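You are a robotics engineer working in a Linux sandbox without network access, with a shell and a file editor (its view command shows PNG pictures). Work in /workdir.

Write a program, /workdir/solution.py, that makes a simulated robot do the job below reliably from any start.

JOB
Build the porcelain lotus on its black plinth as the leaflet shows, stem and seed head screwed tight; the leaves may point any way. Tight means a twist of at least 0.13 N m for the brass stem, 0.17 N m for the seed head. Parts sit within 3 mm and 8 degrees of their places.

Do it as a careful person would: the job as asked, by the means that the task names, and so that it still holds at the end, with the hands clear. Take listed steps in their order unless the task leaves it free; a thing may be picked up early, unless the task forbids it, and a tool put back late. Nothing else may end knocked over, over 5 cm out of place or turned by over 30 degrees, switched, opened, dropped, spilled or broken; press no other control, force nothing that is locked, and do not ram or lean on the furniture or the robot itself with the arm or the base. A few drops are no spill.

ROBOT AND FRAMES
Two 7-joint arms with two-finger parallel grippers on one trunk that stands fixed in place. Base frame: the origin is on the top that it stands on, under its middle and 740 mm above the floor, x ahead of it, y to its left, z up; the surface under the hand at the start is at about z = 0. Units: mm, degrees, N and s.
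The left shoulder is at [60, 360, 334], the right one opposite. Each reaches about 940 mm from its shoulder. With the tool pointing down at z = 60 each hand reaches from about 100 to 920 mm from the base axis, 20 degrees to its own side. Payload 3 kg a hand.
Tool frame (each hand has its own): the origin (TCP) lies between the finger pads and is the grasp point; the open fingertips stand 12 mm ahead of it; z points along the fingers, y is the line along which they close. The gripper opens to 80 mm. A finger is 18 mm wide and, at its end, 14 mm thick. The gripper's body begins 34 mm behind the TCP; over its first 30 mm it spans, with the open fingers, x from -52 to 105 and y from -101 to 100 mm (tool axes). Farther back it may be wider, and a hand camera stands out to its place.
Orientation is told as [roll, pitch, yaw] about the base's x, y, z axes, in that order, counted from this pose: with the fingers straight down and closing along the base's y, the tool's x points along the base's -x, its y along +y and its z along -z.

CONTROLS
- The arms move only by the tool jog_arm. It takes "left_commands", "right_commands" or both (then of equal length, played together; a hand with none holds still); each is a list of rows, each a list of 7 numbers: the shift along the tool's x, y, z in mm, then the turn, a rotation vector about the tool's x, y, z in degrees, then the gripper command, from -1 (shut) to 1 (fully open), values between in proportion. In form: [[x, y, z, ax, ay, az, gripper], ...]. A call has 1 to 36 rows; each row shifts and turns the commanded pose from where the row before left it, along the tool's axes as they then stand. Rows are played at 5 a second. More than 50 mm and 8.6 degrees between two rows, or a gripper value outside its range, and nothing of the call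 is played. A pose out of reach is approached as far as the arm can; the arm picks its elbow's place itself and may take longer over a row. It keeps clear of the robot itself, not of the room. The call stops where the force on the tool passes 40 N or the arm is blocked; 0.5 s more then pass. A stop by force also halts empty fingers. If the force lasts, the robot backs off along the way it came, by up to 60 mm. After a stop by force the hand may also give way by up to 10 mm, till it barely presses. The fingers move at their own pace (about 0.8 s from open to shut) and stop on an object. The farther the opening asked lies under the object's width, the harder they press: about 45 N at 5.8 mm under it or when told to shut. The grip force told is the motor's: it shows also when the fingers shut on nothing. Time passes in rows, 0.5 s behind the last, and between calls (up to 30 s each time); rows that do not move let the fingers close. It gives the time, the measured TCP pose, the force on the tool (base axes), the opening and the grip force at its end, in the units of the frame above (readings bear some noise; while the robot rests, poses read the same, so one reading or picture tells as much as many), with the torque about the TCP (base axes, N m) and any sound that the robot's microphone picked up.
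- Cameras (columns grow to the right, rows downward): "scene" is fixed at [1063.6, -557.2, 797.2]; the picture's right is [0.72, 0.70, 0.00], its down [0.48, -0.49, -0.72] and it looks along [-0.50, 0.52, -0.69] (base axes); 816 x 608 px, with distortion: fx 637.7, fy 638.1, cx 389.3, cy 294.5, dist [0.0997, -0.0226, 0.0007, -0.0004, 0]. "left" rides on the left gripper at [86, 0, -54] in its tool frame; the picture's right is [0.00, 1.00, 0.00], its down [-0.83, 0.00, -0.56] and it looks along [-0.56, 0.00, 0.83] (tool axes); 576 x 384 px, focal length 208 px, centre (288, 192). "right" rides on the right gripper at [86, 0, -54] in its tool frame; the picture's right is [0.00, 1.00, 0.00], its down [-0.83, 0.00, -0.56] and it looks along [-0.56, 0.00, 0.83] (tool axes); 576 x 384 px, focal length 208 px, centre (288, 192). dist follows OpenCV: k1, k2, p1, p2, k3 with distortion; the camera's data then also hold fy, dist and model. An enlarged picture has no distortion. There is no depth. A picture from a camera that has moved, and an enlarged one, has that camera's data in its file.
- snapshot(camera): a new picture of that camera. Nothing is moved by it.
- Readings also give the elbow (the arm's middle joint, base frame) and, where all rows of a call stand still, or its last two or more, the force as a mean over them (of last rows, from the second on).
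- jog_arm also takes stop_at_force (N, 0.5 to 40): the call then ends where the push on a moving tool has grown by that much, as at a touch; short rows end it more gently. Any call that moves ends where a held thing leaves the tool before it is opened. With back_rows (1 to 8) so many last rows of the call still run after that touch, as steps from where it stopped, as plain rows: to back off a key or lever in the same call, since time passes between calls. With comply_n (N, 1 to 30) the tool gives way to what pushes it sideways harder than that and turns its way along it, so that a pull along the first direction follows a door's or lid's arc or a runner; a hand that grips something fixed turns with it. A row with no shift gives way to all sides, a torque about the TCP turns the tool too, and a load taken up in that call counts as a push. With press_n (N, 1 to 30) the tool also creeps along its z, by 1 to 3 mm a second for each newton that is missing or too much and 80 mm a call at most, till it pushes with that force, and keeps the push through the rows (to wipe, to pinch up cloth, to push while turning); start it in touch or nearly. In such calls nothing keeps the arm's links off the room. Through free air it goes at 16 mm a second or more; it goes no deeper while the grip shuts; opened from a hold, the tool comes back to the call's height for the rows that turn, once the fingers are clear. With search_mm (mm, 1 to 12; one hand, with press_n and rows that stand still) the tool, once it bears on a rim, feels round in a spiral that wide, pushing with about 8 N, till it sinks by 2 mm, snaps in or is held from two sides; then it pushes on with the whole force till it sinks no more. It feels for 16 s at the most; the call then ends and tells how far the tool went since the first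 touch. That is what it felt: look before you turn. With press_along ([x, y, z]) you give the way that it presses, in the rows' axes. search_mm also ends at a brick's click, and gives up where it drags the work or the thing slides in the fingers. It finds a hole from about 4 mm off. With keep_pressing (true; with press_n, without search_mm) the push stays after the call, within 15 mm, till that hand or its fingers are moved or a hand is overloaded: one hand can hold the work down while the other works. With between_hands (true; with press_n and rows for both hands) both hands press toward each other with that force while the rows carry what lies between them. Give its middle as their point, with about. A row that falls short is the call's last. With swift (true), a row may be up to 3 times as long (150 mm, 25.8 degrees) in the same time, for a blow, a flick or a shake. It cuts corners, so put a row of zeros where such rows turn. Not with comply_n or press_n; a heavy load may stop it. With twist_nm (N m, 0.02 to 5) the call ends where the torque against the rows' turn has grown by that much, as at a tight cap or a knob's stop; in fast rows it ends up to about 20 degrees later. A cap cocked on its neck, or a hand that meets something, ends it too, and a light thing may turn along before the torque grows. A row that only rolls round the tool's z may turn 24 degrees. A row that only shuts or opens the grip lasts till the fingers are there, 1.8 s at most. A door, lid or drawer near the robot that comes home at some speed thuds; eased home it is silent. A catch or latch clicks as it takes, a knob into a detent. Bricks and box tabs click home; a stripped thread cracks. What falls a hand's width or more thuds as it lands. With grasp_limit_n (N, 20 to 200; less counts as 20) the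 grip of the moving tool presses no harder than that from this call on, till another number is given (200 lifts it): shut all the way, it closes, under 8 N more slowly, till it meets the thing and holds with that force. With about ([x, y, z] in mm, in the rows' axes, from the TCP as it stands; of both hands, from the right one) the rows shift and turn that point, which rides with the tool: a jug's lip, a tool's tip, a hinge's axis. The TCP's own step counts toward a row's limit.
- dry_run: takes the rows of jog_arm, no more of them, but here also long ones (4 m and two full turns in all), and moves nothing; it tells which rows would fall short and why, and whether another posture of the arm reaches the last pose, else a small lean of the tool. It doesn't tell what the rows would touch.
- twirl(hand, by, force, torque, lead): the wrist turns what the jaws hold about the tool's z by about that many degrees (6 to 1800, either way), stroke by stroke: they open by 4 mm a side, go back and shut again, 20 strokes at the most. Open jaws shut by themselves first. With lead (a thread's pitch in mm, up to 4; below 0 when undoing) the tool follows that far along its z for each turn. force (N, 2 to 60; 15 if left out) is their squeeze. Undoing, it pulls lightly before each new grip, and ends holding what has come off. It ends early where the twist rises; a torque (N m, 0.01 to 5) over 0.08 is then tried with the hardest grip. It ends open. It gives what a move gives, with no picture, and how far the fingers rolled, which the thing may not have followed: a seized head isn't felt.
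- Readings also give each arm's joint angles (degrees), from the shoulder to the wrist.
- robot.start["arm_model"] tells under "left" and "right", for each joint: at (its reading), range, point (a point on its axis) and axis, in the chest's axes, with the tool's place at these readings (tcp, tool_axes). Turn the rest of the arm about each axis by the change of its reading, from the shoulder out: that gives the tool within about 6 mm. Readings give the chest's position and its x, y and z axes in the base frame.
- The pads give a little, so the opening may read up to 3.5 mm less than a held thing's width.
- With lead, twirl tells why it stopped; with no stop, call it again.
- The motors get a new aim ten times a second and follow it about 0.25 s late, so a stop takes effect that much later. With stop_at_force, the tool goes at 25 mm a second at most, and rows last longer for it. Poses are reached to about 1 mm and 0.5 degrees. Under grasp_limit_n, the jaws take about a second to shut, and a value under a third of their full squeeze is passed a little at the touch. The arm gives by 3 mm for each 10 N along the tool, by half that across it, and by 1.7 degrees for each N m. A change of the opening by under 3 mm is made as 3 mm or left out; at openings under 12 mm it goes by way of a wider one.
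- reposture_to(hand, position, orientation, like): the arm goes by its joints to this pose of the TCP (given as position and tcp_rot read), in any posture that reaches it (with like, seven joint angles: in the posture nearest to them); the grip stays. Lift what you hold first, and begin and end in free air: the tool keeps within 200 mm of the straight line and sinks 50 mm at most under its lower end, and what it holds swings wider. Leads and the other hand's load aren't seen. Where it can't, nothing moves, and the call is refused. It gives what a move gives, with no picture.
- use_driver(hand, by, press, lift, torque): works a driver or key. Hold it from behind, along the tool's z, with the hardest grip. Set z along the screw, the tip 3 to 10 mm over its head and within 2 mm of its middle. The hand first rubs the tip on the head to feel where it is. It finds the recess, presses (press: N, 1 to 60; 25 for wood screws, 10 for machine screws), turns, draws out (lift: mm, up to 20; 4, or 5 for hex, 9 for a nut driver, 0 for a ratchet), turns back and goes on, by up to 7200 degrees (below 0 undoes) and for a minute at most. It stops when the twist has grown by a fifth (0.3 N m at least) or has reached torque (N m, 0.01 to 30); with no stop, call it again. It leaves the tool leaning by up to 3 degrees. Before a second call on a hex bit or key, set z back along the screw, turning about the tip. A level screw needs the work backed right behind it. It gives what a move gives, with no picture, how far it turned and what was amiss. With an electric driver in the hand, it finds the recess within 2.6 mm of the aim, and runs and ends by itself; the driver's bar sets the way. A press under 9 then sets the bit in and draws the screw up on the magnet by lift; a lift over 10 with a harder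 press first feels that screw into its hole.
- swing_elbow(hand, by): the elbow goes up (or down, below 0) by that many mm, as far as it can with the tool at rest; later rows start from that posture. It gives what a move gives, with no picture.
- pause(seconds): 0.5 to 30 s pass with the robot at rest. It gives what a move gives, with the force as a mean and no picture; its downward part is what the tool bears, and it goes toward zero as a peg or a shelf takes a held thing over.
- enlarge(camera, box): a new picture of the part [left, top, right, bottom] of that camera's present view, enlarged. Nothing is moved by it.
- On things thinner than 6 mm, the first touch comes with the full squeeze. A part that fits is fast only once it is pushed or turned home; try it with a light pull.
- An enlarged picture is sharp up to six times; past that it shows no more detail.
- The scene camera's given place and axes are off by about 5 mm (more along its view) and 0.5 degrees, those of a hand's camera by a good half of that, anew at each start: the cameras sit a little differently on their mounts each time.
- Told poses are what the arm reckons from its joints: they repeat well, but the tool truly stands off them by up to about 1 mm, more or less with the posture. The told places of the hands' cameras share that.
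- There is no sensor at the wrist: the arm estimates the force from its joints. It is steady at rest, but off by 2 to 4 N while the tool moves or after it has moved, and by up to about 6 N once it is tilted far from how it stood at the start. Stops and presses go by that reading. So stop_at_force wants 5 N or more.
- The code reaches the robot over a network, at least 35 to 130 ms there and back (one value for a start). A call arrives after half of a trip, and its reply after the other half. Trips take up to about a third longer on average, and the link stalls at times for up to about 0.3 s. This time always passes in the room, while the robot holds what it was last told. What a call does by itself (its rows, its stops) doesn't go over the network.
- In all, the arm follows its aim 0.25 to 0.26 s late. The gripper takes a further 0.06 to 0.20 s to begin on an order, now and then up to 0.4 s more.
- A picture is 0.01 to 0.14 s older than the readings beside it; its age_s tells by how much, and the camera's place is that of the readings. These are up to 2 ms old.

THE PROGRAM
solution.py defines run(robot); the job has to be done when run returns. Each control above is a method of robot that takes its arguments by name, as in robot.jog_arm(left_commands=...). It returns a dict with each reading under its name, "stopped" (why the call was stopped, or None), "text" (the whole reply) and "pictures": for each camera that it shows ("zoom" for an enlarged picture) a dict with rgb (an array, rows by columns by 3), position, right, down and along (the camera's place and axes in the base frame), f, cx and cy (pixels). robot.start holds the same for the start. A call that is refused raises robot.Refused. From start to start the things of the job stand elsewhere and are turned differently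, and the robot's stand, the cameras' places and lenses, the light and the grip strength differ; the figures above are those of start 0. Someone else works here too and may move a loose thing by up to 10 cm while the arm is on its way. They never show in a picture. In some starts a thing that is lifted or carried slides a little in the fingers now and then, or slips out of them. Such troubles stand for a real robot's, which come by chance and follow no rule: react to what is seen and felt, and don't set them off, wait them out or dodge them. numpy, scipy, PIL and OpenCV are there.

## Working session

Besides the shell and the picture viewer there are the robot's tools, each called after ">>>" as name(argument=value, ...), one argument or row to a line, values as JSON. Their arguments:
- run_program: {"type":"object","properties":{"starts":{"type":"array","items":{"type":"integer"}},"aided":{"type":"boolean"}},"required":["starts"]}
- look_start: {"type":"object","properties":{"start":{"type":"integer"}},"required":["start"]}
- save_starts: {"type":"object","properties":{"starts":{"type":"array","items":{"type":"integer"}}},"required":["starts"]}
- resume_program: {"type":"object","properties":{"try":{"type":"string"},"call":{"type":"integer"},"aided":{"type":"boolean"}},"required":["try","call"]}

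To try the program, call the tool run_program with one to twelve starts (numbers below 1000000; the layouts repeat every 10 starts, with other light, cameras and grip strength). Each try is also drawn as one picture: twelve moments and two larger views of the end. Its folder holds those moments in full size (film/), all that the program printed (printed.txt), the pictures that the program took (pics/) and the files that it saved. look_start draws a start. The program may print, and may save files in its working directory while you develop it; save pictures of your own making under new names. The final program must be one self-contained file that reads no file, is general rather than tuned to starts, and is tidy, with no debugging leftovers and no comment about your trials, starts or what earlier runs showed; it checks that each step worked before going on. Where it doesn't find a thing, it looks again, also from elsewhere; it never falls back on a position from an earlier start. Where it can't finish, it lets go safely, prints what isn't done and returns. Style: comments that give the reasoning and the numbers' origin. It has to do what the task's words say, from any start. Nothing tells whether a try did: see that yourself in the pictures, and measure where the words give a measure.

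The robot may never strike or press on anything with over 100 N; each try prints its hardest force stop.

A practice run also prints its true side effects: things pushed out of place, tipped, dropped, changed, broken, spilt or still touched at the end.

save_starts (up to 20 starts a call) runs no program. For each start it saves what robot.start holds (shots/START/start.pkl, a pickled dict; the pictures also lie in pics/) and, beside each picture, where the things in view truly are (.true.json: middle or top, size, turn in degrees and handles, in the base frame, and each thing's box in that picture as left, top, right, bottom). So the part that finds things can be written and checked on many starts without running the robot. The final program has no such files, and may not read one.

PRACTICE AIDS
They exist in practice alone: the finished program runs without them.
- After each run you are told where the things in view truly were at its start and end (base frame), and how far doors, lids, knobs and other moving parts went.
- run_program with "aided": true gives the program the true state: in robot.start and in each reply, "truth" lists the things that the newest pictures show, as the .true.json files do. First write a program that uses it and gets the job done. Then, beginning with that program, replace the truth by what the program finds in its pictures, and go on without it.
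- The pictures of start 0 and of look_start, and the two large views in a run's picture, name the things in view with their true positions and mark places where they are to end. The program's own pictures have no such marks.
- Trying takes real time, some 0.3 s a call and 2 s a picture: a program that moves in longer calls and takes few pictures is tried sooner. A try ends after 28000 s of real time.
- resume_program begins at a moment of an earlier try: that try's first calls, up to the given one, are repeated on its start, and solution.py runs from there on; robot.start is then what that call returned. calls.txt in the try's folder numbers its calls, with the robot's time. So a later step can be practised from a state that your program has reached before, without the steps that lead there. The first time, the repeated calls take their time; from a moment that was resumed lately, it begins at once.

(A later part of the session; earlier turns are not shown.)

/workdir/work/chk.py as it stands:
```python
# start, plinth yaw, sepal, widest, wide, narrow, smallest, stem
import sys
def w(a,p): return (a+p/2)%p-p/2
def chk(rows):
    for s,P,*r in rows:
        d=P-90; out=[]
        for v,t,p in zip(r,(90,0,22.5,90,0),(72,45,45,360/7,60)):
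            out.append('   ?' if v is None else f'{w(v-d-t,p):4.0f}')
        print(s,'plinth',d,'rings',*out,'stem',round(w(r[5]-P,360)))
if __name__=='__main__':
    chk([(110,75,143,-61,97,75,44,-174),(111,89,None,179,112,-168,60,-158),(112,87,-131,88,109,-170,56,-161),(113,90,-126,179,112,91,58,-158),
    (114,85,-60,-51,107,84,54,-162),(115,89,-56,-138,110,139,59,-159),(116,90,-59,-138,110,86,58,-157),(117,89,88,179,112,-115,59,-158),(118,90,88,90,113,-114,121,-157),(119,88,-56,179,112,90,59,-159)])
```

>>> run_program(
  starts=[200,201,202,203,204,205,206,207,208,209,216,217],
)

```text
start 200: the program ran to its end; ended at 968 s after 750 calls; force stops 0; side effects: none; picture: runs/034_start200/film.png
truly, at the start (base frame, mm): lotus plinth middle [470.0, -10.0, 21.0], turned 90.0 degrees; stem bead middle [699.0, -288.0, 9.0], turned -77.0 degrees; large lotus leaf middle [611.0, -338.0, 17.0], turned -93.0 degrees; stem bead middle [488.0, -414.0, 19.0], turned -119.0 degrees; small lotus leaf middle [515.0, -329.0, 17.0], turned -87.0 degrees; stem bead middle [495.0, -228.0, 19.0], turned 89.0 degrees; sepal ring middle [395.0, -416.0, 16.0], turned -170.0 degrees; widest petal ring middle [371.0, 353.0, 32.0], turned -42.0 degrees; wide petal ring middle [620.0, 231.0, 30.0], turned 99.0 degrees; narrow petal ring middle [590.0, 387.0, 26.0], turned 85.0 degrees; smallest petal ring middle [500.0, 213.0, 22.0], turned 89.0 degrees; brass stem middle [400.0, -236.0, 101.0], turned 179.0 degrees; seed head middle [405.0, 214.0, 23.0], turned 179.0 degrees; stem board middle [498.0, -308.0, 10.0], turned 89.0 degrees; petal board middle [521.0, 287.0, 5.0], turned 89.0 degrees
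truly, at the end (base frame, mm): lotus plinth middle [470.0, -11.0, 21.0], turned 89.0 degrees; stem bead middle [469.0, -11.0, 119.0], turned -55.0 degrees; large lotus leaf middle [517.0, -12.0, 71.0], turned -2.0 degrees; stem bead middle [471.0, -11.0, 87.0], turned -123.0 degrees; small lotus leaf middle [506.0, -12.0, 103.0], turned -3.0 degrees; stem bead middle [471.0, -11.0, 55.0], turned 11.0 degrees; sepal ring middle [467.0, -10.0, 134.0], turned 160.0 degrees; widest petal ring middle [470.0, -11.0, 162.0], turned -46.0 degrees; wide petal ring middle [470.0, -10.0, 175.0], turned 125.0 degrees; narrow petal ring middle [471.0, -13.0, 186.0], turned -63.0 degrees; smallest petal ring middle [470.0, -10.0, 197.0], turned 59.0 degrees; brass stem middle [470.0, -11.0, 121.0], turned -159.0 degrees; seed head middle [470.0, -11.0, 213.0], turned -167.0 degrees; petal board middle [521.0, 287.0, 5.0], turned 89.0 degrees; stem board middle [498.0, -308.0, 10.0], turned 89.0 degrees
the bead is no longer where it was
the narrow ring slipped out
the narrow ring cannot be made out in the hand

start 201: the program ran to its end; ended at 852 s after 649 calls; force stops 0; side effects: none; picture: runs/034_start201/film.png
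truly, at the start (base frame, mm): lotus plinth middle [470.0, -10.0, 21.0], turned 90.0 degrees; stem bead middle [620.0, -220.0, 19.0], turned 90.0 degrees; large lotus leaf middle [609.0, -326.0, 17.0], turned -92.0 degrees; stem bead middle [432.0, -355.0, 19.0], turned 125.0 degrees; small lotus leaf middle [513.0, -320.0, 17.0], turned -86.0 degrees; stem bead middle [490.0, -220.0, 19.0], turned 90.0 degrees; sepal ring middle [382.0, -416.0, 16.0], turned 93.0 degrees; widest petal ring middle [397.0, 389.0, 32.0], turned 162.0 degrees; wide petal ring middle [611.0, 232.0, 30.0], turned 96.0 degrees; narrow petal ring middle [593.0, 393.0, 26.0], turned -163.0 degrees; smallest petal ring middle [490.0, 220.0, 22.0], turned 86.0 degrees; brass stem middle [395.0, -230.0, 101.0], turned 180.0 degrees; seed head middle [395.0, 226.0, 23.0], turned 176.0 degrees; stem board middle [495.0, -300.0, 10.0], turned 90.0 degrees; petal board middle [515.0, 293.0, 5.0], turned 86.0 degrees
truly, at the end (base frame, mm): lotus plinth middle [470.0, -10.0, 21.0], turned 90.0 degrees; stem bead middle [471.0, -10.0, 55.0], turned 116.0 degrees; large lotus leaf middle [517.0, -13.0, 71.0], turned -3.0 degrees; stem bead middle [470.0, -10.0, 87.0], turned 180.0 degrees; small lotus leaf middle [505.0, -11.0, 103.0], turned -1.0 degrees; stem bead middle [469.0, -10.0, 119.0], turned 89.0 degrees; sepal ring middle [469.0, -7.0, 134.0], turned 89.0 degrees; widest petal ring middle [470.0, -10.0, 162.0], turned -178.0 degrees; wide petal ring middle [470.0, -10.0, 175.0], turned 114.0 degrees; narrow petal ring middle [468.0, -10.0, 186.0], turned -166.0 degrees; smallest petal ring middle [470.0, -10.0, 197.0], turned 60.0 degrees; brass stem middle [470.0, -10.0, 121.0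], turned -156.0 degrees; seed head middle [470.0, -10.0, 213.0], turned -161.0 degrees; petal board middle [515.0, 293.0, 5.0], turned 86.0 degrees; stem board middle [495.0, -300.0, 10.0], turned 90.0 degrees
the large leaf is no longer where it was

start 202: the program ran to its end; ended at 789 s after 618 calls; force stops 0; side effects: none; picture: runs/034_start202/film.png
truly, at the start (base frame, mm): lotus plinth middle [470.0, 40.0, 21.0], turned 90.0 degrees; stem bead middle [620.0, -170.0, 19.0], turned 90.0 degrees; large lotus leaf middle [609.0, -276.0, 17.0], turned -92.0 degrees; stem bead middle [555.0, -170.0, 19.0], turned 90.0 degrees; small lotus leaf middle [513.0, -270.0, 17.0], turned -86.0 degrees; stem bead middle [490.0, -170.0, 19.0], turned 90.0 degrees; sepal ring middle [413.0, -347.0, 16.0], turned -122.0 degrees; widest petal ring middle [400.0, 386.0, 32.0], turned 79.0 degrees; wide petal ring middle [601.0, 289.0, 30.0], turned 99.0 degrees; narrow petal ring middle [631.0, 412.0, 26.0], turned -168.0 degrees; smallest petal ring middle [481.0, 271.0, 22.0], turned 89.0 degrees; brass stem middle [395.0, -180.0, 101.0], turned 180.0 degrees; seed head middle [386.0, 273.0, 23.0], turned 179.0 degrees; stem board middle [495.0, -250.0, 10.0], turned 90.0 degrees; petal board middle [502.0, 346.0, 5.0], turned 89.0 degrees
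truly, at the end (base frame, mm): lotus plinth middle [470.0, 41.0, 21.0], turned 89.0 degrees; stem bead middle [470.0, 40.0, 87.0], turned 87.0 degrees; large lotus leaf middle [517.0, 37.0, 71.0], turned -4.0 degrees; stem bead middle [469.0, 41.0, 119.0], turned 86.0 degrees; small lotus leaf middle [505.0, 38.0, 103.0], turned -3.0 degrees; stem bead middle [471.0, 41.0, 55.0], turned 91.0 degrees; sepal ring middle [467.0, 38.0, 134.0], turned -125.0 degrees; widest petal ring middle [470.0, 41.0, 162.0], turned 89.0 degrees; wide petal ring middle [470.0, 41.0, 175.0], turned 111.0 degrees; narrow petal ring middle [468.0, 40.0, 186.0], turned -169.0 degrees; smallest petal ring middle [470.0, 41.0, 197.0], turned 62.0 degrees; brass stem middle [470.0, 41.0, 121.0], turned -157.0 degrees; seed head middle [470.0, 41.0, 213.0], turned -159.0 degrees; petal board middle [502.0, 346.0, 5.0], turned 89.0 degrees; stem board middle [495.0, -250.0, 10.0], turned 90.0 degrees

start 203: the program ran to its end; ended at 823 s after 669 calls; force stops 0; side effects: none; picture: runs/034_start203/film.png
truly, at the start (base frame, mm): lotus plinth middle [470.0, -10.0, 21.0], turned 90.0 degrees; stem bead middle [620.0, -220.0, 19.0], turned 90.0 degrees; large lotus leaf middle [609.0, -326.0, 17.0], turned -92.0 degrees; stem bead middle [587.0, -439.0, 9.0], turned 1.0 degrees; small lotus leaf middle [513.0, -320.0, 17.0], turned -86.0 degrees; stem bead middle [490.0, -220.0, 19.0], turned 90.0 degrees; sepal ring middle [408.0, -397.0, 16.0], turned -92.0 degrees; widest petal ring middle [380.0, 388.0, 32.0], turned -177.0 degrees; wide petal ring middle [595.0, 225.0, 30.0], turned 100.0 degrees; narrow petal ring middle [568.0, 432.0, 17.0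], turned 72.0 degrees; smallest petal ring middle [475.0, 205.0, 22.0], turned 90.0 degrees; brass stem middle [395.0, -230.0, 101.0], turned 180.0 degrees; seed head middle [544.0, 342.0, 23.0], turned 116.0 degrees; stem board middle [495.0, -300.0, 10.0], turned 90.0 degrees; petal board middle [495.0, 280.0, 5.0], turned 90.0 degrees; lotus leaflet middle [174.0, 6.0, 133.0], turned 89.0 degrees
truly, at the end (base frame, mm): lotus plinth middle [469.0, -11.0, 21.0], turned 89.0 degrees; stem bead middle [470.0, -11.0, 87.0], turned 86.0 degrees; large lotus leaf middle [516.0, -15.0, 71.0], turned -5.0 degrees; stem bead middle [469.0, -11.0, 119.0], turned 65.0 degrees; small lotus leaf middle [505.0, -13.0, 103.0], turned -5.0 degrees; stem bead middle [470.0, -11.0, 55.0], turned 97.0 degrees; sepal ring middle [467.0, -13.0, 134.0], turned -126.0 degrees; widest petal ring middle [469.0, -11.0, 162.0], turned 177.0 degrees; wide petal ring middle [469.0, -11.0, 175.0], turned 110.0 degrees; narrow petal ring middle [469.0, -8.0, 186.0], turned 87.0 degrees; smallest petal ring middle [469.0, -10.0, 197.0], turned 59.0 degrees; brass stem middle [469.0, -11.0, 121.0], turned -158.0 degrees; seed head middle [469.0, -11.0, 213.0], turned 139.0 degrees; stem board middle [495.0, -300.0, 10.0], turned 90.0 degrees; petal board middle [495.0, 280.0, 5.0], turned 90.0 degrees

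start 204: the program ran to its end; ended at 811 s after 632 calls; force stops 0; side effects: none; picture: runs/034_start204/film.png
truly, at the start (base frame, mm): lotus plinth middle [470.0, -10.0, 21.0], turned 90.0 degrees; stem bead middle [620.0, -220.0, 19.0], turned 90.0 degrees; large lotus leaf middle [609.0, -326.0, 17.0], turned -92.0 degrees; stem bead middle [555.0, -220.0, 19.0], turned 90.0 degrees; small lotus leaf middle [513.0, -320.0, 17.0], turned -86.0 degrees; stem bead middle [490.0, -220.0, 19.0], turned 90.0 degrees; sepal ring middle [425.0, -383.0, 16.0], turned -69.0 degrees; widest petal ring middle [400.0, 373.0, 32.0], turned -63.0 degrees; wide petal ring middle [615.0, 249.0, 30.0], turned 103.0 degrees; narrow petal ring middle [544.0, 456.0, 16.0], turned 98.0 degrees; smallest petal ring middle [496.0, 223.0, 22.0], turned 93.0 degrees; brass stem middle [395.0, -230.0, 101.0], turned 180.0 degrees; seed head middle [402.0, 219.0, 23.0], turned -177.0 degrees; petal board middle [513.0, 299.0, 5.0], turned 93.0 degrees; stem board middle [495.0, -300.0, 10.0], turned 90.0 degrees
truly, at the end (base frame, mm): lotus plinth middle [469.0, -11.0, 21.0], turned 89.0 degrees; stem bead middle [468.0, -10.0, 119.0], turned 89.0 degrees; large lotus leaf middle [516.0, -13.0, 71.0], turned -3.0 degrees; stem bead middle [469.0, -10.0, 87.0], turned 82.0 degrees; small lotus leaf middle [504.0, -12.0, 103.0], turned -2.0 degrees; stem bead middle [470.0, -10.0, 55.0], turned 84.0 degrees; sepal ring middle [470.0, -13.0, 134.0], turned -57.0 degrees; widest petal ring middle [469.0, -11.0, 162.0], turned -47.0 degrees; wide petal ring middle [469.0, -11.0, 175.0], turned 112.0 degrees; narrow petal ring middle [469.0, -8.0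, 186.0], turned 90.0 degrees; smallest petal ring middle [469.0, -10.0, 197.0], turned 60.0 degrees; brass stem middle [469.0, -11.0, 121.0], turned -159.0 degrees; seed head middle [469.0, -11.0, 213.0], turned -143.0 degrees; petal board middle [513.0, 299.0, 5.0], turned 93.0 degrees; stem board middle [495.0, -300.0, 10.0], turned 90.0 degrees

start 205: the program ran to its end; ended at 836 s after 643 calls; force stops 0; side effects: none; picture: runs/034_start205/film.png
truly, at the start (base frame, mm): lotus plinth middle [470.0, -10.0, 21.0], turned 90.0 degrees; stem bead middle [620.0, -411.0, 19.0], turned -144.0 degrees; large lotus leaf middle [609.0, -326.0, 17.0], turned -92.0 degrees; stem bead middle [555.0, -220.0, 19.0], turned 90.0 degrees; small lotus leaf middle [513.0, -320.0, 17.0], turned -86.0 degrees; stem bead middle [490.0, -220.0, 19.0], turned 90.0 degrees; sepal ring middle [423.0, -416.0, 16.0], turned -57.0 degrees; widest petal ring middle [392.0, 345.0, 32.0], turned -157.0 degrees; wide petal ring middle [615.0, 238.0, 30.0], turned 101.0 degrees; narrow petal ring middle [598.0, 389.0, 26.0], turned 158.0 degrees; smallest petal ring middle [495.0, 217.0, 22.0], turned 91.0 degrees; brass stem middle [395.0, -230.0, 101.0], turned 180.0 degrees; seed head middle [400.0, 215.0, 23.0], turned -179.0 degrees; petal board middle [514.0, 292.0, 5.0], turned 91.0 degrees; stem board middle [495.0, -300.0, 10.0], turned 90.0 degrees; lotus leaflet middle [190.0, -10.0, 133.0], turned 90.0 degrees
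truly, at the end (base frame, mm): lotus plinth middle [470.0, -10.0, 21.0], turned 90.0 degrees; stem bead middle [469.0, -10.0, 119.0], turned -148.0 degrees; large lotus leaf middle [517.0, -13.0, 71.0], turned -3.0 degrees; stem bead middle [470.0, -10.0, 55.0], turned 91.0 degrees; small lotus leaf middle [505.0, -14.0, 103.0], turned -7.0 degrees; stem bead middle [470.0, -10.0, 87.0], turned 86.0 degrees; sepal ring middle [470.0, -13.0, 134.0], turned -52.0 degrees; widest petal ring middle [469.0, -10.0, 162.0], turned 180.0 degrees; wide petal ring middle [469.0, -10.0, 175.0], turned 112.0 degrees; narrow petal ring middle [468.0, -9.0, 186.0], turned 141.0 degrees; smallest petal ring middle [469.0, -10.0, 197.0], turned 61.0 degrees; brass stem middle [470.0, -10.0, 121.0], turned -157.0 degrees; seed head middle [470.0, -10.0, 213.0], turned -157.0 degrees; petal board middle [514.0, 292.0, 5.0], turned 91.0 degrees; stem board middle [495.0, -300.0, 10.0], turned 90.0 degrees

start 206: the program ran to its end; ended at 899 s after 717 calls; force stops 0; side effects: none; picture: runs/034_start206/film.png
truly, at the start (base frame, mm): lotus plinth middle [470.0, 40.0, 21.0], turned 90.0 degrees; stem bead middle [620.0, -170.0, 19.0], turned 90.0 degrees; large lotus leaf middle [609.0, -276.0, 17.0], turned -92.0 degrees; stem bead middle [555.0, -170.0, 19.0], turned 90.0 degrees; small lotus leaf middle [513.0, -270.0, 17.0], turned -86.0 degrees; stem bead middle [490.0, -170.0, 19.0], turned 90.0 degrees; sepal ring middle [401.0, -350.0, 16.0], turned -57.0 degrees; widest petal ring middle [351.0, 420.0, 29.0], turned -151.0 degrees; wide petal ring middle [624.0, 299.0, 30.0], turned 101.0 degrees; narrow petal ring middle [617.0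, 430.0, 26.0], turned 79.0 degrees; smallest petal ring middle [504.0, 277.0, 22.0], turned 91.0 degrees; brass stem middle [395.0, -180.0, 101.0], turned 180.0 degrees; seed head middle [409.0, 276.0, 23.0], turned -179.0 degrees; stem board middle [495.0, -250.0, 10.0], turned 90.0 degrees; petal board middle [523.0, 353.0, 5.0], turned 91.0 degrees; lotus leaflet middle [172.0, 56.0, 133.0], turned 89.0 degrees
truly, at the end (base frame, mm): lotus plinth middle [470.0, 40.0, 21.0], turned 90.0 degrees; stem bead middle [469.0, 40.0, 119.0], turned 86.0 degrees; large lotus leaf middle [517.0, 37.0, 71.0], turned -5.0 degrees; stem bead middle [470.0, 40.0, 87.0], turned 86.0 degrees; small lotus leaf middle [505.0, 38.0, 103.0], turned -3.0 degrees; stem bead middle [470.0, 40.0, 55.0], turned 92.0 degrees; sepal ring middle [470.0, 38.0, 134.0], turned -55.0 degrees; widest petal ring middle [469.0, 40.0, 162.0], turned -134.0 degrees; wide petal ring middle [469.0, 40.0, 175.0], turned 112.0 degrees; narrow petal ring middle [469.0, 42.0, 186.0], turned 88.0 degrees; smallest petal ring middle [469.0, 41.0, 197.0], turned 60.0 degrees; brass stem middle [470.0, 40.0, 121.0], turned -157.0 degrees; seed head middle [470.0, 40.0, 213.0], turned -157.0 degrees; petal board middle [523.0, 353.0, 5.0], turned 91.0 degrees; stem board middle [495.0, -250.0, 10.0], turned 90.0 degrees

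start 207: the program ran to its end; ended at 818 s after 647 calls; force stops 0; side effects: none; picture: runs/034_start207/film.png
truly, at the start (base frame, mm): lotus plinth middle [470.0, -10.0, 21.0], turned 90.0 degrees; stem bead middle [403.0, -445.0, 9.0], turned -5.0 degrees; large lotus leaf middle [609.0, -326.0, 17.0], turned -92.0 degrees; stem bead middle [471.0, -406.0, 19.0], turned -91.0 degrees; small lotus leaf middle [513.0, -320.0, 17.0], turned -86.0 degrees; stem bead middle [490.0, -220.0, 19.0], turned 90.0 degrees; sepal ring middle [405.0, -342.0, 16.0], turned 90.0 degrees; widest petal ring middle [417.0, 433.0, 24.0], turned 164.0 degrees; wide petal ring middle [595.0, 225.0, 30.0], turned 100.0 degrees; narrow petal ring middle [595.0, 366.0, 26.0], turned -59.0 degrees; smallest petal ring middle [419.0, 299.0, 22.0], turned 99.0 degrees; brass stem middle [395.0, -230.0, 101.0], turned 180.0 degrees; seed head middle [346.0, 299.0, 23.0], turned 57.0 degrees; stem board middle [495.0, -300.0, 10.0], turned 90.0 degrees; petal board middle [495.0, 280.0, 5.0], turned 90.0 degrees; lotus leaflet middle [190.0, -10.0, 133.0], turned 90.0 degrees
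truly, at the end (base frame, mm): lotus plinth middle [470.0, -10.0, 21.0], turned 89.0 degrees; stem bead middle [470.0, -10.0, 55.0], turned -176.0 degrees; large lotus leaf middle [517.0, -14.0, 71.0], turned -5.0 degrees; stem bead middle [470.0, -10.0, 87.0], turned -88.0 degrees; small lotus leaf middle [505.0, -11.0, 103.0], turned -2.0 degrees; stem bead middle [469.0, -11.0, 119.0], turned 87.0 degrees; sepal ring middle [469.0, -7.0, 134.0], turned 87.0 degrees; widest petal ring middle [469.0, -10.0, 162.0], turned 180.0 degrees; wide petal ring middle [469.0, -10.0, 175.0], turned 111.0 degrees; narrow petal ring middle [470.0, -12.0, 186.0], turned -66.0 degrees; smallest petal ring middle [469.0, -10.0, 197.0], turned 59.0 degrees; brass stem middle [470.0, -10.0, 121.0], turned -158.0 degrees; seed head middle [470.0, -10.0, 213.0], turned 79.0 degrees; stem board middle [495.0, -300.0, 10.0], turned 90.0 degrees; petal board middle [495.0, 280.0, 5.0], turned 90.0 degrees

start 208: the program ran to its end; ended at 845 s after 616 calls; force stops 0; side effects: none; picture: runs/034_start208/film.png
truly, at the start (base frame, mm): lotus plinth middle [470.0, -10.0, 21.0], turned 90.0 degrees; stem bead middle [672.0, -370.0, 9.0], turned -10.0 degrees; large lotus leaf middle [608.0, -327.0, 17.0], turned -92.0 degrees; stem bead middle [555.0, -220.0, 19.0], turned 90.0 degrees; small lotus leaf middle [512.0, -321.0, 17.0], turned -86.0 degrees; sepal ring middle [405.0, -342.0, 16.0], turned 90.0 degrees; widest petal ring middle [424.0, 381.0, 32.0], turned 98.0 degrees; wide petal ring middle [610.0, 236.0, 30.0], turned 102.0 degrees; narrow petal ring middle [659.0, 382.0, 26.0], turned -119.0 degrees; smallest petal ring middle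 [560.0, 367.0, 22.0], turned -171.0 degrees; brass stem middle [395.0, -230.0, 101.0], turned 180.0 degrees; seed head middle [215.0, 303.0, 13.0], turned -70.0 degrees; stem board middle [495.0, -300.0, 10.0], turned 90.0 degrees; petal board middle [509.0, 288.0, 5.0], turned 92.0 degrees; lotus leaflet middle [190.0, -10.0, 133.0], turned 90.0 degrees
truly, at the end (base frame, mm): lotus plinth middle [469.0, -11.0, 21.0], turned 90.0 degrees; large lotus leaf middle [517.0, -14.0, 71.0], turned -4.0 degrees; stem bead middle [470.0, -11.0, 55.0], turned 88.0 degrees; small lotus leaf middle [505.0, -12.0, 103.0], turned -2.0 degrees; stem bead middle [470.0, -11.0, 87.0], turned 88.0 degrees; sepal ring middle [468.0, -8.0, 134.0], turned 91.0 degrees; widest petal ring middle [469.0, -11.0, 162.0], turned 90.0 degrees; wide petal ring middle [469.0, -11.0, 175.0], turned 112.0 degrees; narrow petal ring middle [468.0, -13.0, 186.0], turned -116.0 degrees; smallest petal ring middle [469.0, -10.0, 197.0], turned 180.0 degrees; brass stem middle [469.0, -11.0, 121.0], turned -158.0 degrees; seed head middle [469.0, -11.0, 213.0], turned -37.0 degrees; petal board middle [509.0, 288.0, 5.0], turned 92.0 degrees; stem board middle [495.0, -300.0, 10.0], turned 90.0 degrees

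start 209: the program ran to its end; ended at 841 s after 652 calls; force stops 0; side effects: none; picture: runs/034_start209/film.png
truly, at the start (base frame, mm): lotus plinth middle [470.0, -10.0, 21.0], turned 90.0 degrees; stem bead middle [699.0, -323.0, 9.0], turned -72.0 degrees; large lotus leaf middle [609.0, -326.0, 17.0], turned -92.0 degrees; stem bead middle [555.0, -220.0, 19.0], turned 90.0 degrees; small lotus leaf middle [513.0, -320.0, 17.0], turned -86.0 degrees; stem bead middle [521.0, -402.0, 19.0], turned -126.0 degrees; sepal ring middle [410.0, -404.0, 16.0], turned -56.0 degrees; widest petal ring middle [374.0, 336.0, 32.0], turned -167.0 degrees; wide petal ring middle [595.0, 225.0, 30.0], turned 100.0 degrees; narrow petal ring middle [607.0, 361.0, 26.0], turned 111.0 degrees; smallest petal ring middle [475.0, 205.0, 22.0], turned 90.0 degrees; brass stem middle [395.0, -230.0, 101.0], turned 180.0 degrees; seed head middle [380.0, 205.0, 23.0], turned -180.0 degrees; petal board middle [495.0, 280.0, 5.0], turned 90.0 degrees; stem board middle [495.0, -300.0, 10.0], turned 90.0 degrees; lotus leaflet middle [186.0, -5.0, 133.0], turned 90.0 degrees
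truly, at the end (base frame, mm): lotus plinth middle [467.0, -8.0, 21.0], turned 92.0 degrees; stem bead middle [466.0, -8.0, 119.0], turned -42.0 degrees; large lotus leaf middle [514.0, -8.0, 71.0], turned -1.0 degrees; stem bead middle [467.0, -8.0, 87.0], turned 87.0 degrees; small lotus leaf middle [503.0, -8.0, 103.0], turned -1.0 degrees; stem bead middle [467.0, -8.0, 55.0], turned -81.0 degrees; sepal ring middle [468.0, -10.0, 134.0], turned -52.0 degrees; widest petal ring middle [467.0, -8.0, 162.0], turned -178.0 degrees; wide petal ring middle [467.0, -8.0, 175.0], turned 115.0 degrees; narrow petal ring middle [467.0, -5.0, 186.0], turned 92.0 degrees; smallest petal ring middle [467.0, -7.0, 197.0], turned 63.0 degrees; brass stem middle [467.0, -8.0, 121.0], turned -155.0 degrees; seed head middle [467.0, -8.0, 213.0], turned -155.0 degrees; stem board middle [495.0, -300.0, 10.0], turned 90.0 degrees; petal board middle [495.0, 280.0, 5.0], turned 90.0 degrees
the small leaf is no longer where it was

start 216: the program ran to its end; ended at 823 s after 618 calls; force stops 0; side effects: none; picture: runs/034_start216/film.png
truly, at the start (base frame, mm): lotus plinth middle [470.0, 40.0, 21.0], turned 90.0 degrees; stem bead middle [620.0, -170.0, 19.0], turned 90.0 degrees; large lotus leaf middle [609.0, -276.0, 17.0], turned -92.0 degrees; stem bead middle [555.0, -170.0, 19.0], turned 90.0 degrees; small lotus leaf middle [513.0, -270.0, 17.0], turned -86.0 degrees; stem bead middle [490.0, -170.0, 19.0], turned 90.0 degrees; sepal ring middle [401.0, -350.0, 16.0], turned -57.0 degrees; widest petal ring middle [351.0, 420.0, 29.0], turned -151.0 degrees; wide petal ring middle [624.0, 299.0, 30.0], turned 101.0 degrees;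 narrow petal ring middle [617.0, 430.0, 26.0], turned 79.0 degrees; smallest petal ring middle [504.0, 277.0, 22.0], turned 91.0 degrees; brass stem middle [395.0, -180.0, 101.0], turned 180.0 degrees; seed head middle [409.0, 276.0, 23.0], turned -179.0 degrees; stem board middle [495.0, -250.0, 10.0], turned 90.0 degrees; petal board middle [523.0, 353.0, 5.0], turned 91.0 degrees
truly, at the end (base frame, mm): lotus plinth middle [470.0, 40.0, 21.0], turned 89.0 degrees; stem bead middle [471.0, 41.0, 55.0], turned 84.0 degrees; large lotus leaf middle [517.0, 37.0, 71.0], turned -4.0 degrees; stem bead middle [469.0, 40.0, 119.0], turned 87.0 degrees; small lotus leaf middle [505.0, 38.0, 103.0], turned -4.0 degrees; stem bead middle [470.0, 40.0, 87.0], turned 84.0 degrees; sepal ring middle [471.0, 38.0, 134.0], turned -54.0 degrees; widest petal ring middle [470.0, 40.0, 162.0], turned -136.0 degrees; wide petal ring middle [470.0, 40.0, 175.0], turned 111.0 degrees; narrow petal ring middle [470.0, 43.0, 186.0], turned 89.0 degrees; smallest petal ring middle [470.0, 41.0, 197.0], turned 60.0 degrees; brass stem middle [470.0, 40.0, 121.0], turned -158.0 degrees; seed head middle [470.0, 40.0, 213.0], turned -156.0 degrees; petal board middle [523.0, 353.0, 5.0], turned 91.0 degrees; stem board middle [495.0, -250.0, 10.0], turned 90.0 degrees

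start 217: the program ran to its end; ended at 888 s after 657 calls; force stops 0; side effects: none; picture: runs/034_start217/film.png
truly, at the start (base frame, mm): lotus plinth middle [470.0, -10.0, 21.0], turned 90.0 degrees; stem bead middle [403.0, -445.0, 9.0], turned -5.0 degrees; large lotus leaf middle [608.0, -327.0, 17.0], turned -92.0 degrees; stem bead middle [471.0, -406.0, 19.0], turned -91.0 degrees; small lotus leaf middle [512.0, -321.0, 17.0], turned -86.0 degrees; stem bead middle [490.0, -220.0, 19.0], turned 90.0 degrees; sepal ring middle [405.0, -342.0, 16.0], turned 90.0 degrees; widest petal ring middle [417.0, 433.0, 24.0], turned 164.0 degrees; wide petal ring middle [595.0, 225.0, 30.0], turned 100.0 degrees; narrow petal ring middle [595.0, 366.0, 26.0], turned -59.0 degrees; smallest petal ring middle [419.0, 299.0, 22.0], turned 99.0 degrees; brass stem middle [395.0, -230.0, 101.0], turned 180.0 degrees; seed head middle [346.0, 299.0, 23.0], turned 57.0 degrees; stem board middle [495.0, -300.0, 10.0], turned 90.0 degrees; petal board middle [495.0, 280.0, 5.0], turned 90.0 degrees; lotus leaflet middle [190.0, -10.0, 133.0], turned 90.0 degrees
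truly, at the end (base frame, mm): lotus plinth middle [470.0, -10.0, 21.0], turned 89.0 degrees; stem bead middle [470.0, -9.0, 55.0], turned -174.0 degrees; large lotus leaf middle [517.0, -13.0, 71.0], turned -4.0 degrees; stem bead middle [470.0, -10.0, 87.0], turned -67.0 degrees; small lotus leaf middle [505.0, -12.0, 103.0], turned -4.0 degrees; stem bead middle [469.0, -10.0, 119.0], turned 79.0 degrees; sepal ring middle [469.0, -7.0, 134.0], turned 87.0 degrees; widest petal ring middle [469.0, -9.0, 162.0], turned 179.0 degrees; wide petal ring middle [469.0, -9.0, 175.0], turned 112.0 degrees; narrow petal ring middle [470.0, -11.0, 186.0], turned -65.0 degrees; smallest petal ring middle [469.0, -9.0, 197.0], turned 59.0 degrees; brass stem middle [470.0, -10.0, 121.0], turned -158.0 degrees; seed head middle [470.0, -10.0, 213.0], turned 79.0 degrees; stem board middle [495.0, -300.0, 10.0], turned 90.0 degrees; petal board middle [495.0, 279.0, 5.0], turned 90.0 degrees
the jaws did not close on the sepal ring
```

```bash
cd /workdir/work; python - <<'E'
from chk import chk
chk([(200,89,160,-46,125,-63,59,-159),(201,90,89,-178,114,-166,60,-156),(202,89,-125,89,111,-169,62,-157),(203,89,-126,177,110,87,59,-158),(204,89,-57,-47,112,90,60,-159),(205,90,-52,180,112,141,61,-157),(206,90,-55,-134,112,88,60,-157),(207,89,87,180,111,-66,59,-158),(208,90,91,90,112,-116,180,-158),(209,92,-52,-178,115,92,63,-155),(216,89,-54,-136,111,89,60,-158),(217,89,87,179,112,-65,59,-158)])
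E
ls ../runs/034_start200/ ../runs/034_start200/pics | head -30; ls ../runs/034_start200/pics | wc -l; cat ../runs/034_start200/printed.txt; sed -n '380,384p' ../runs/034_start200/calls.txt | cut -c1-250
```

```text
200 plinth -1 rings   -1    0   14    2    0 stem 112
201 plinth 0 rings   -1    2    2    1    0 stem 114
202 plinth -1 rings    2    0   -0   -1    3 stem 114
203 plinth -1 rings    1   -2   -2   -2    0 stem 113
204 plinth -1 rings   -2   -1    0    1    1 stem 112
205 plinth 0 rings    2    0   -0   -0    1 stem 113
206 plinth 0 rings   -1    1   -0   -2    0 stem 113
207 plinth -1 rings   -2    1   -0   -1    0 stem 113
208 plinth 0 rings    1    0   -0   -0    0 stem 112
209 plinth 2 rings    0    0    0    0    1 stem 113
216 plinth -1 rings    1    0   -0    0    1 stem 113
217 plinth -1 rings   -2    0    0    0    0 stem 113
../runs/034_start200/:
calls.txt
film
film.png
pics
printed.txt
solution.py

../runs/034_start200/pics:
000_left.json
000_left.png
000_right.json
000_right.png
000_scene.json
000_scene.png
002_zoom.json
002_zoom.png
004_zoom.json
004_zoom.png
005_right.json
005_right.png
007_left.json
007_left.png
008_zoom.json
008_zoom.png
011_zoom.json
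011_zoom.png
013_zoom.json
013_zoom.png
018_zoom.json
368
the bead is no longer where it was
the narrow ring slipped out
the narrow ring cannot be made out in the hand
380 489.6 s enlarge
381 490.4 s jog_arm
382 491.2 s jog_arm
383 491.9 s jog_arm
384 494.6 s jog_arm
```

```bash
cd /workdir; ls; cmp solution.py work/final_v12.py && echo same; wc solution.py; ls runs/034_start200; cat runs/034_start200/printed.txt; ls runs/034_start200/pics | head -100
```

```text
__pycache__
pics
runs
shots
solution.py
start0
work
same
 1536 10951 83378 solution.py
calls.txt
film
film.png
pics
printed.txt
solution.py
the bead is no longer where it was
the narrow ring slipped out
the narrow ring cannot be made out in the hand
000_left.json
000_left.png
000_right.json
000_right.png
000_scene.json
000_scene.png
002_zoom.json
002_zoom.png
004_zoom.json
004_zoom.png
005_right.json
005_right.png
007_left.json
007_left.png
008_zoom.json
008_zoom.png
011_zoom.json
011_zoom.png
013_zoom.json
013_zoom.png
018_zoom.json
018_zoom.png
028_zoom.json
028_zoom.png
029_zoom.json
029_zoom.png
035_zoom.json
035_zoom.png
041_zoom.json
041_zoom.png
048_zoom.json
048_zoom.png
061_zoom.json
061_zoom.png
069_zoom.json
069_zoom.png
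079_zoom.json
079_zoom.png
086_zoom.json
086_zoom.png
094_zoom.json
094_zoom.png
103_zoom.json
103_zoom.png
113_zoom.json
113_zoom.png
122_zoom.json
122_zoom.png
157_zoom.json
157_zoom.png
159_right.json
159_right.png
160_left.json
160_left.png
161_zoom.json
161_zoom.png
163_zoom.json
163_zoom.png
165_zoom.json
165_zoom.png
170_zoom.json
170_zoom.png
176_zoom.json
176_zoom.png
180_zoom.json
180_zoom.png
182_right.json
182_right.png
183_left.json
183_left.png
184_zoom.json
184_zoom.png
186_zoom.json
186_zoom.png
189_zoom.json
189_zoom.png
193_zoom.json
193_zoom.png
204_zoom.json
204_zoom.png
205_zoom.json
205_zoom.png
207_zoom.json
207_zoom.png
215_zoom.json
215_zoom.png
217_right.json
217_right.png
218_left.json
218_left.png
219_zoom.json
219_zoom.png
221_zoom.json
221_zoom.png
224_zoom.json
224_zoom.png
228_zoom.json
228_zoom.png
237_zoom.json
237_zoom.png
```

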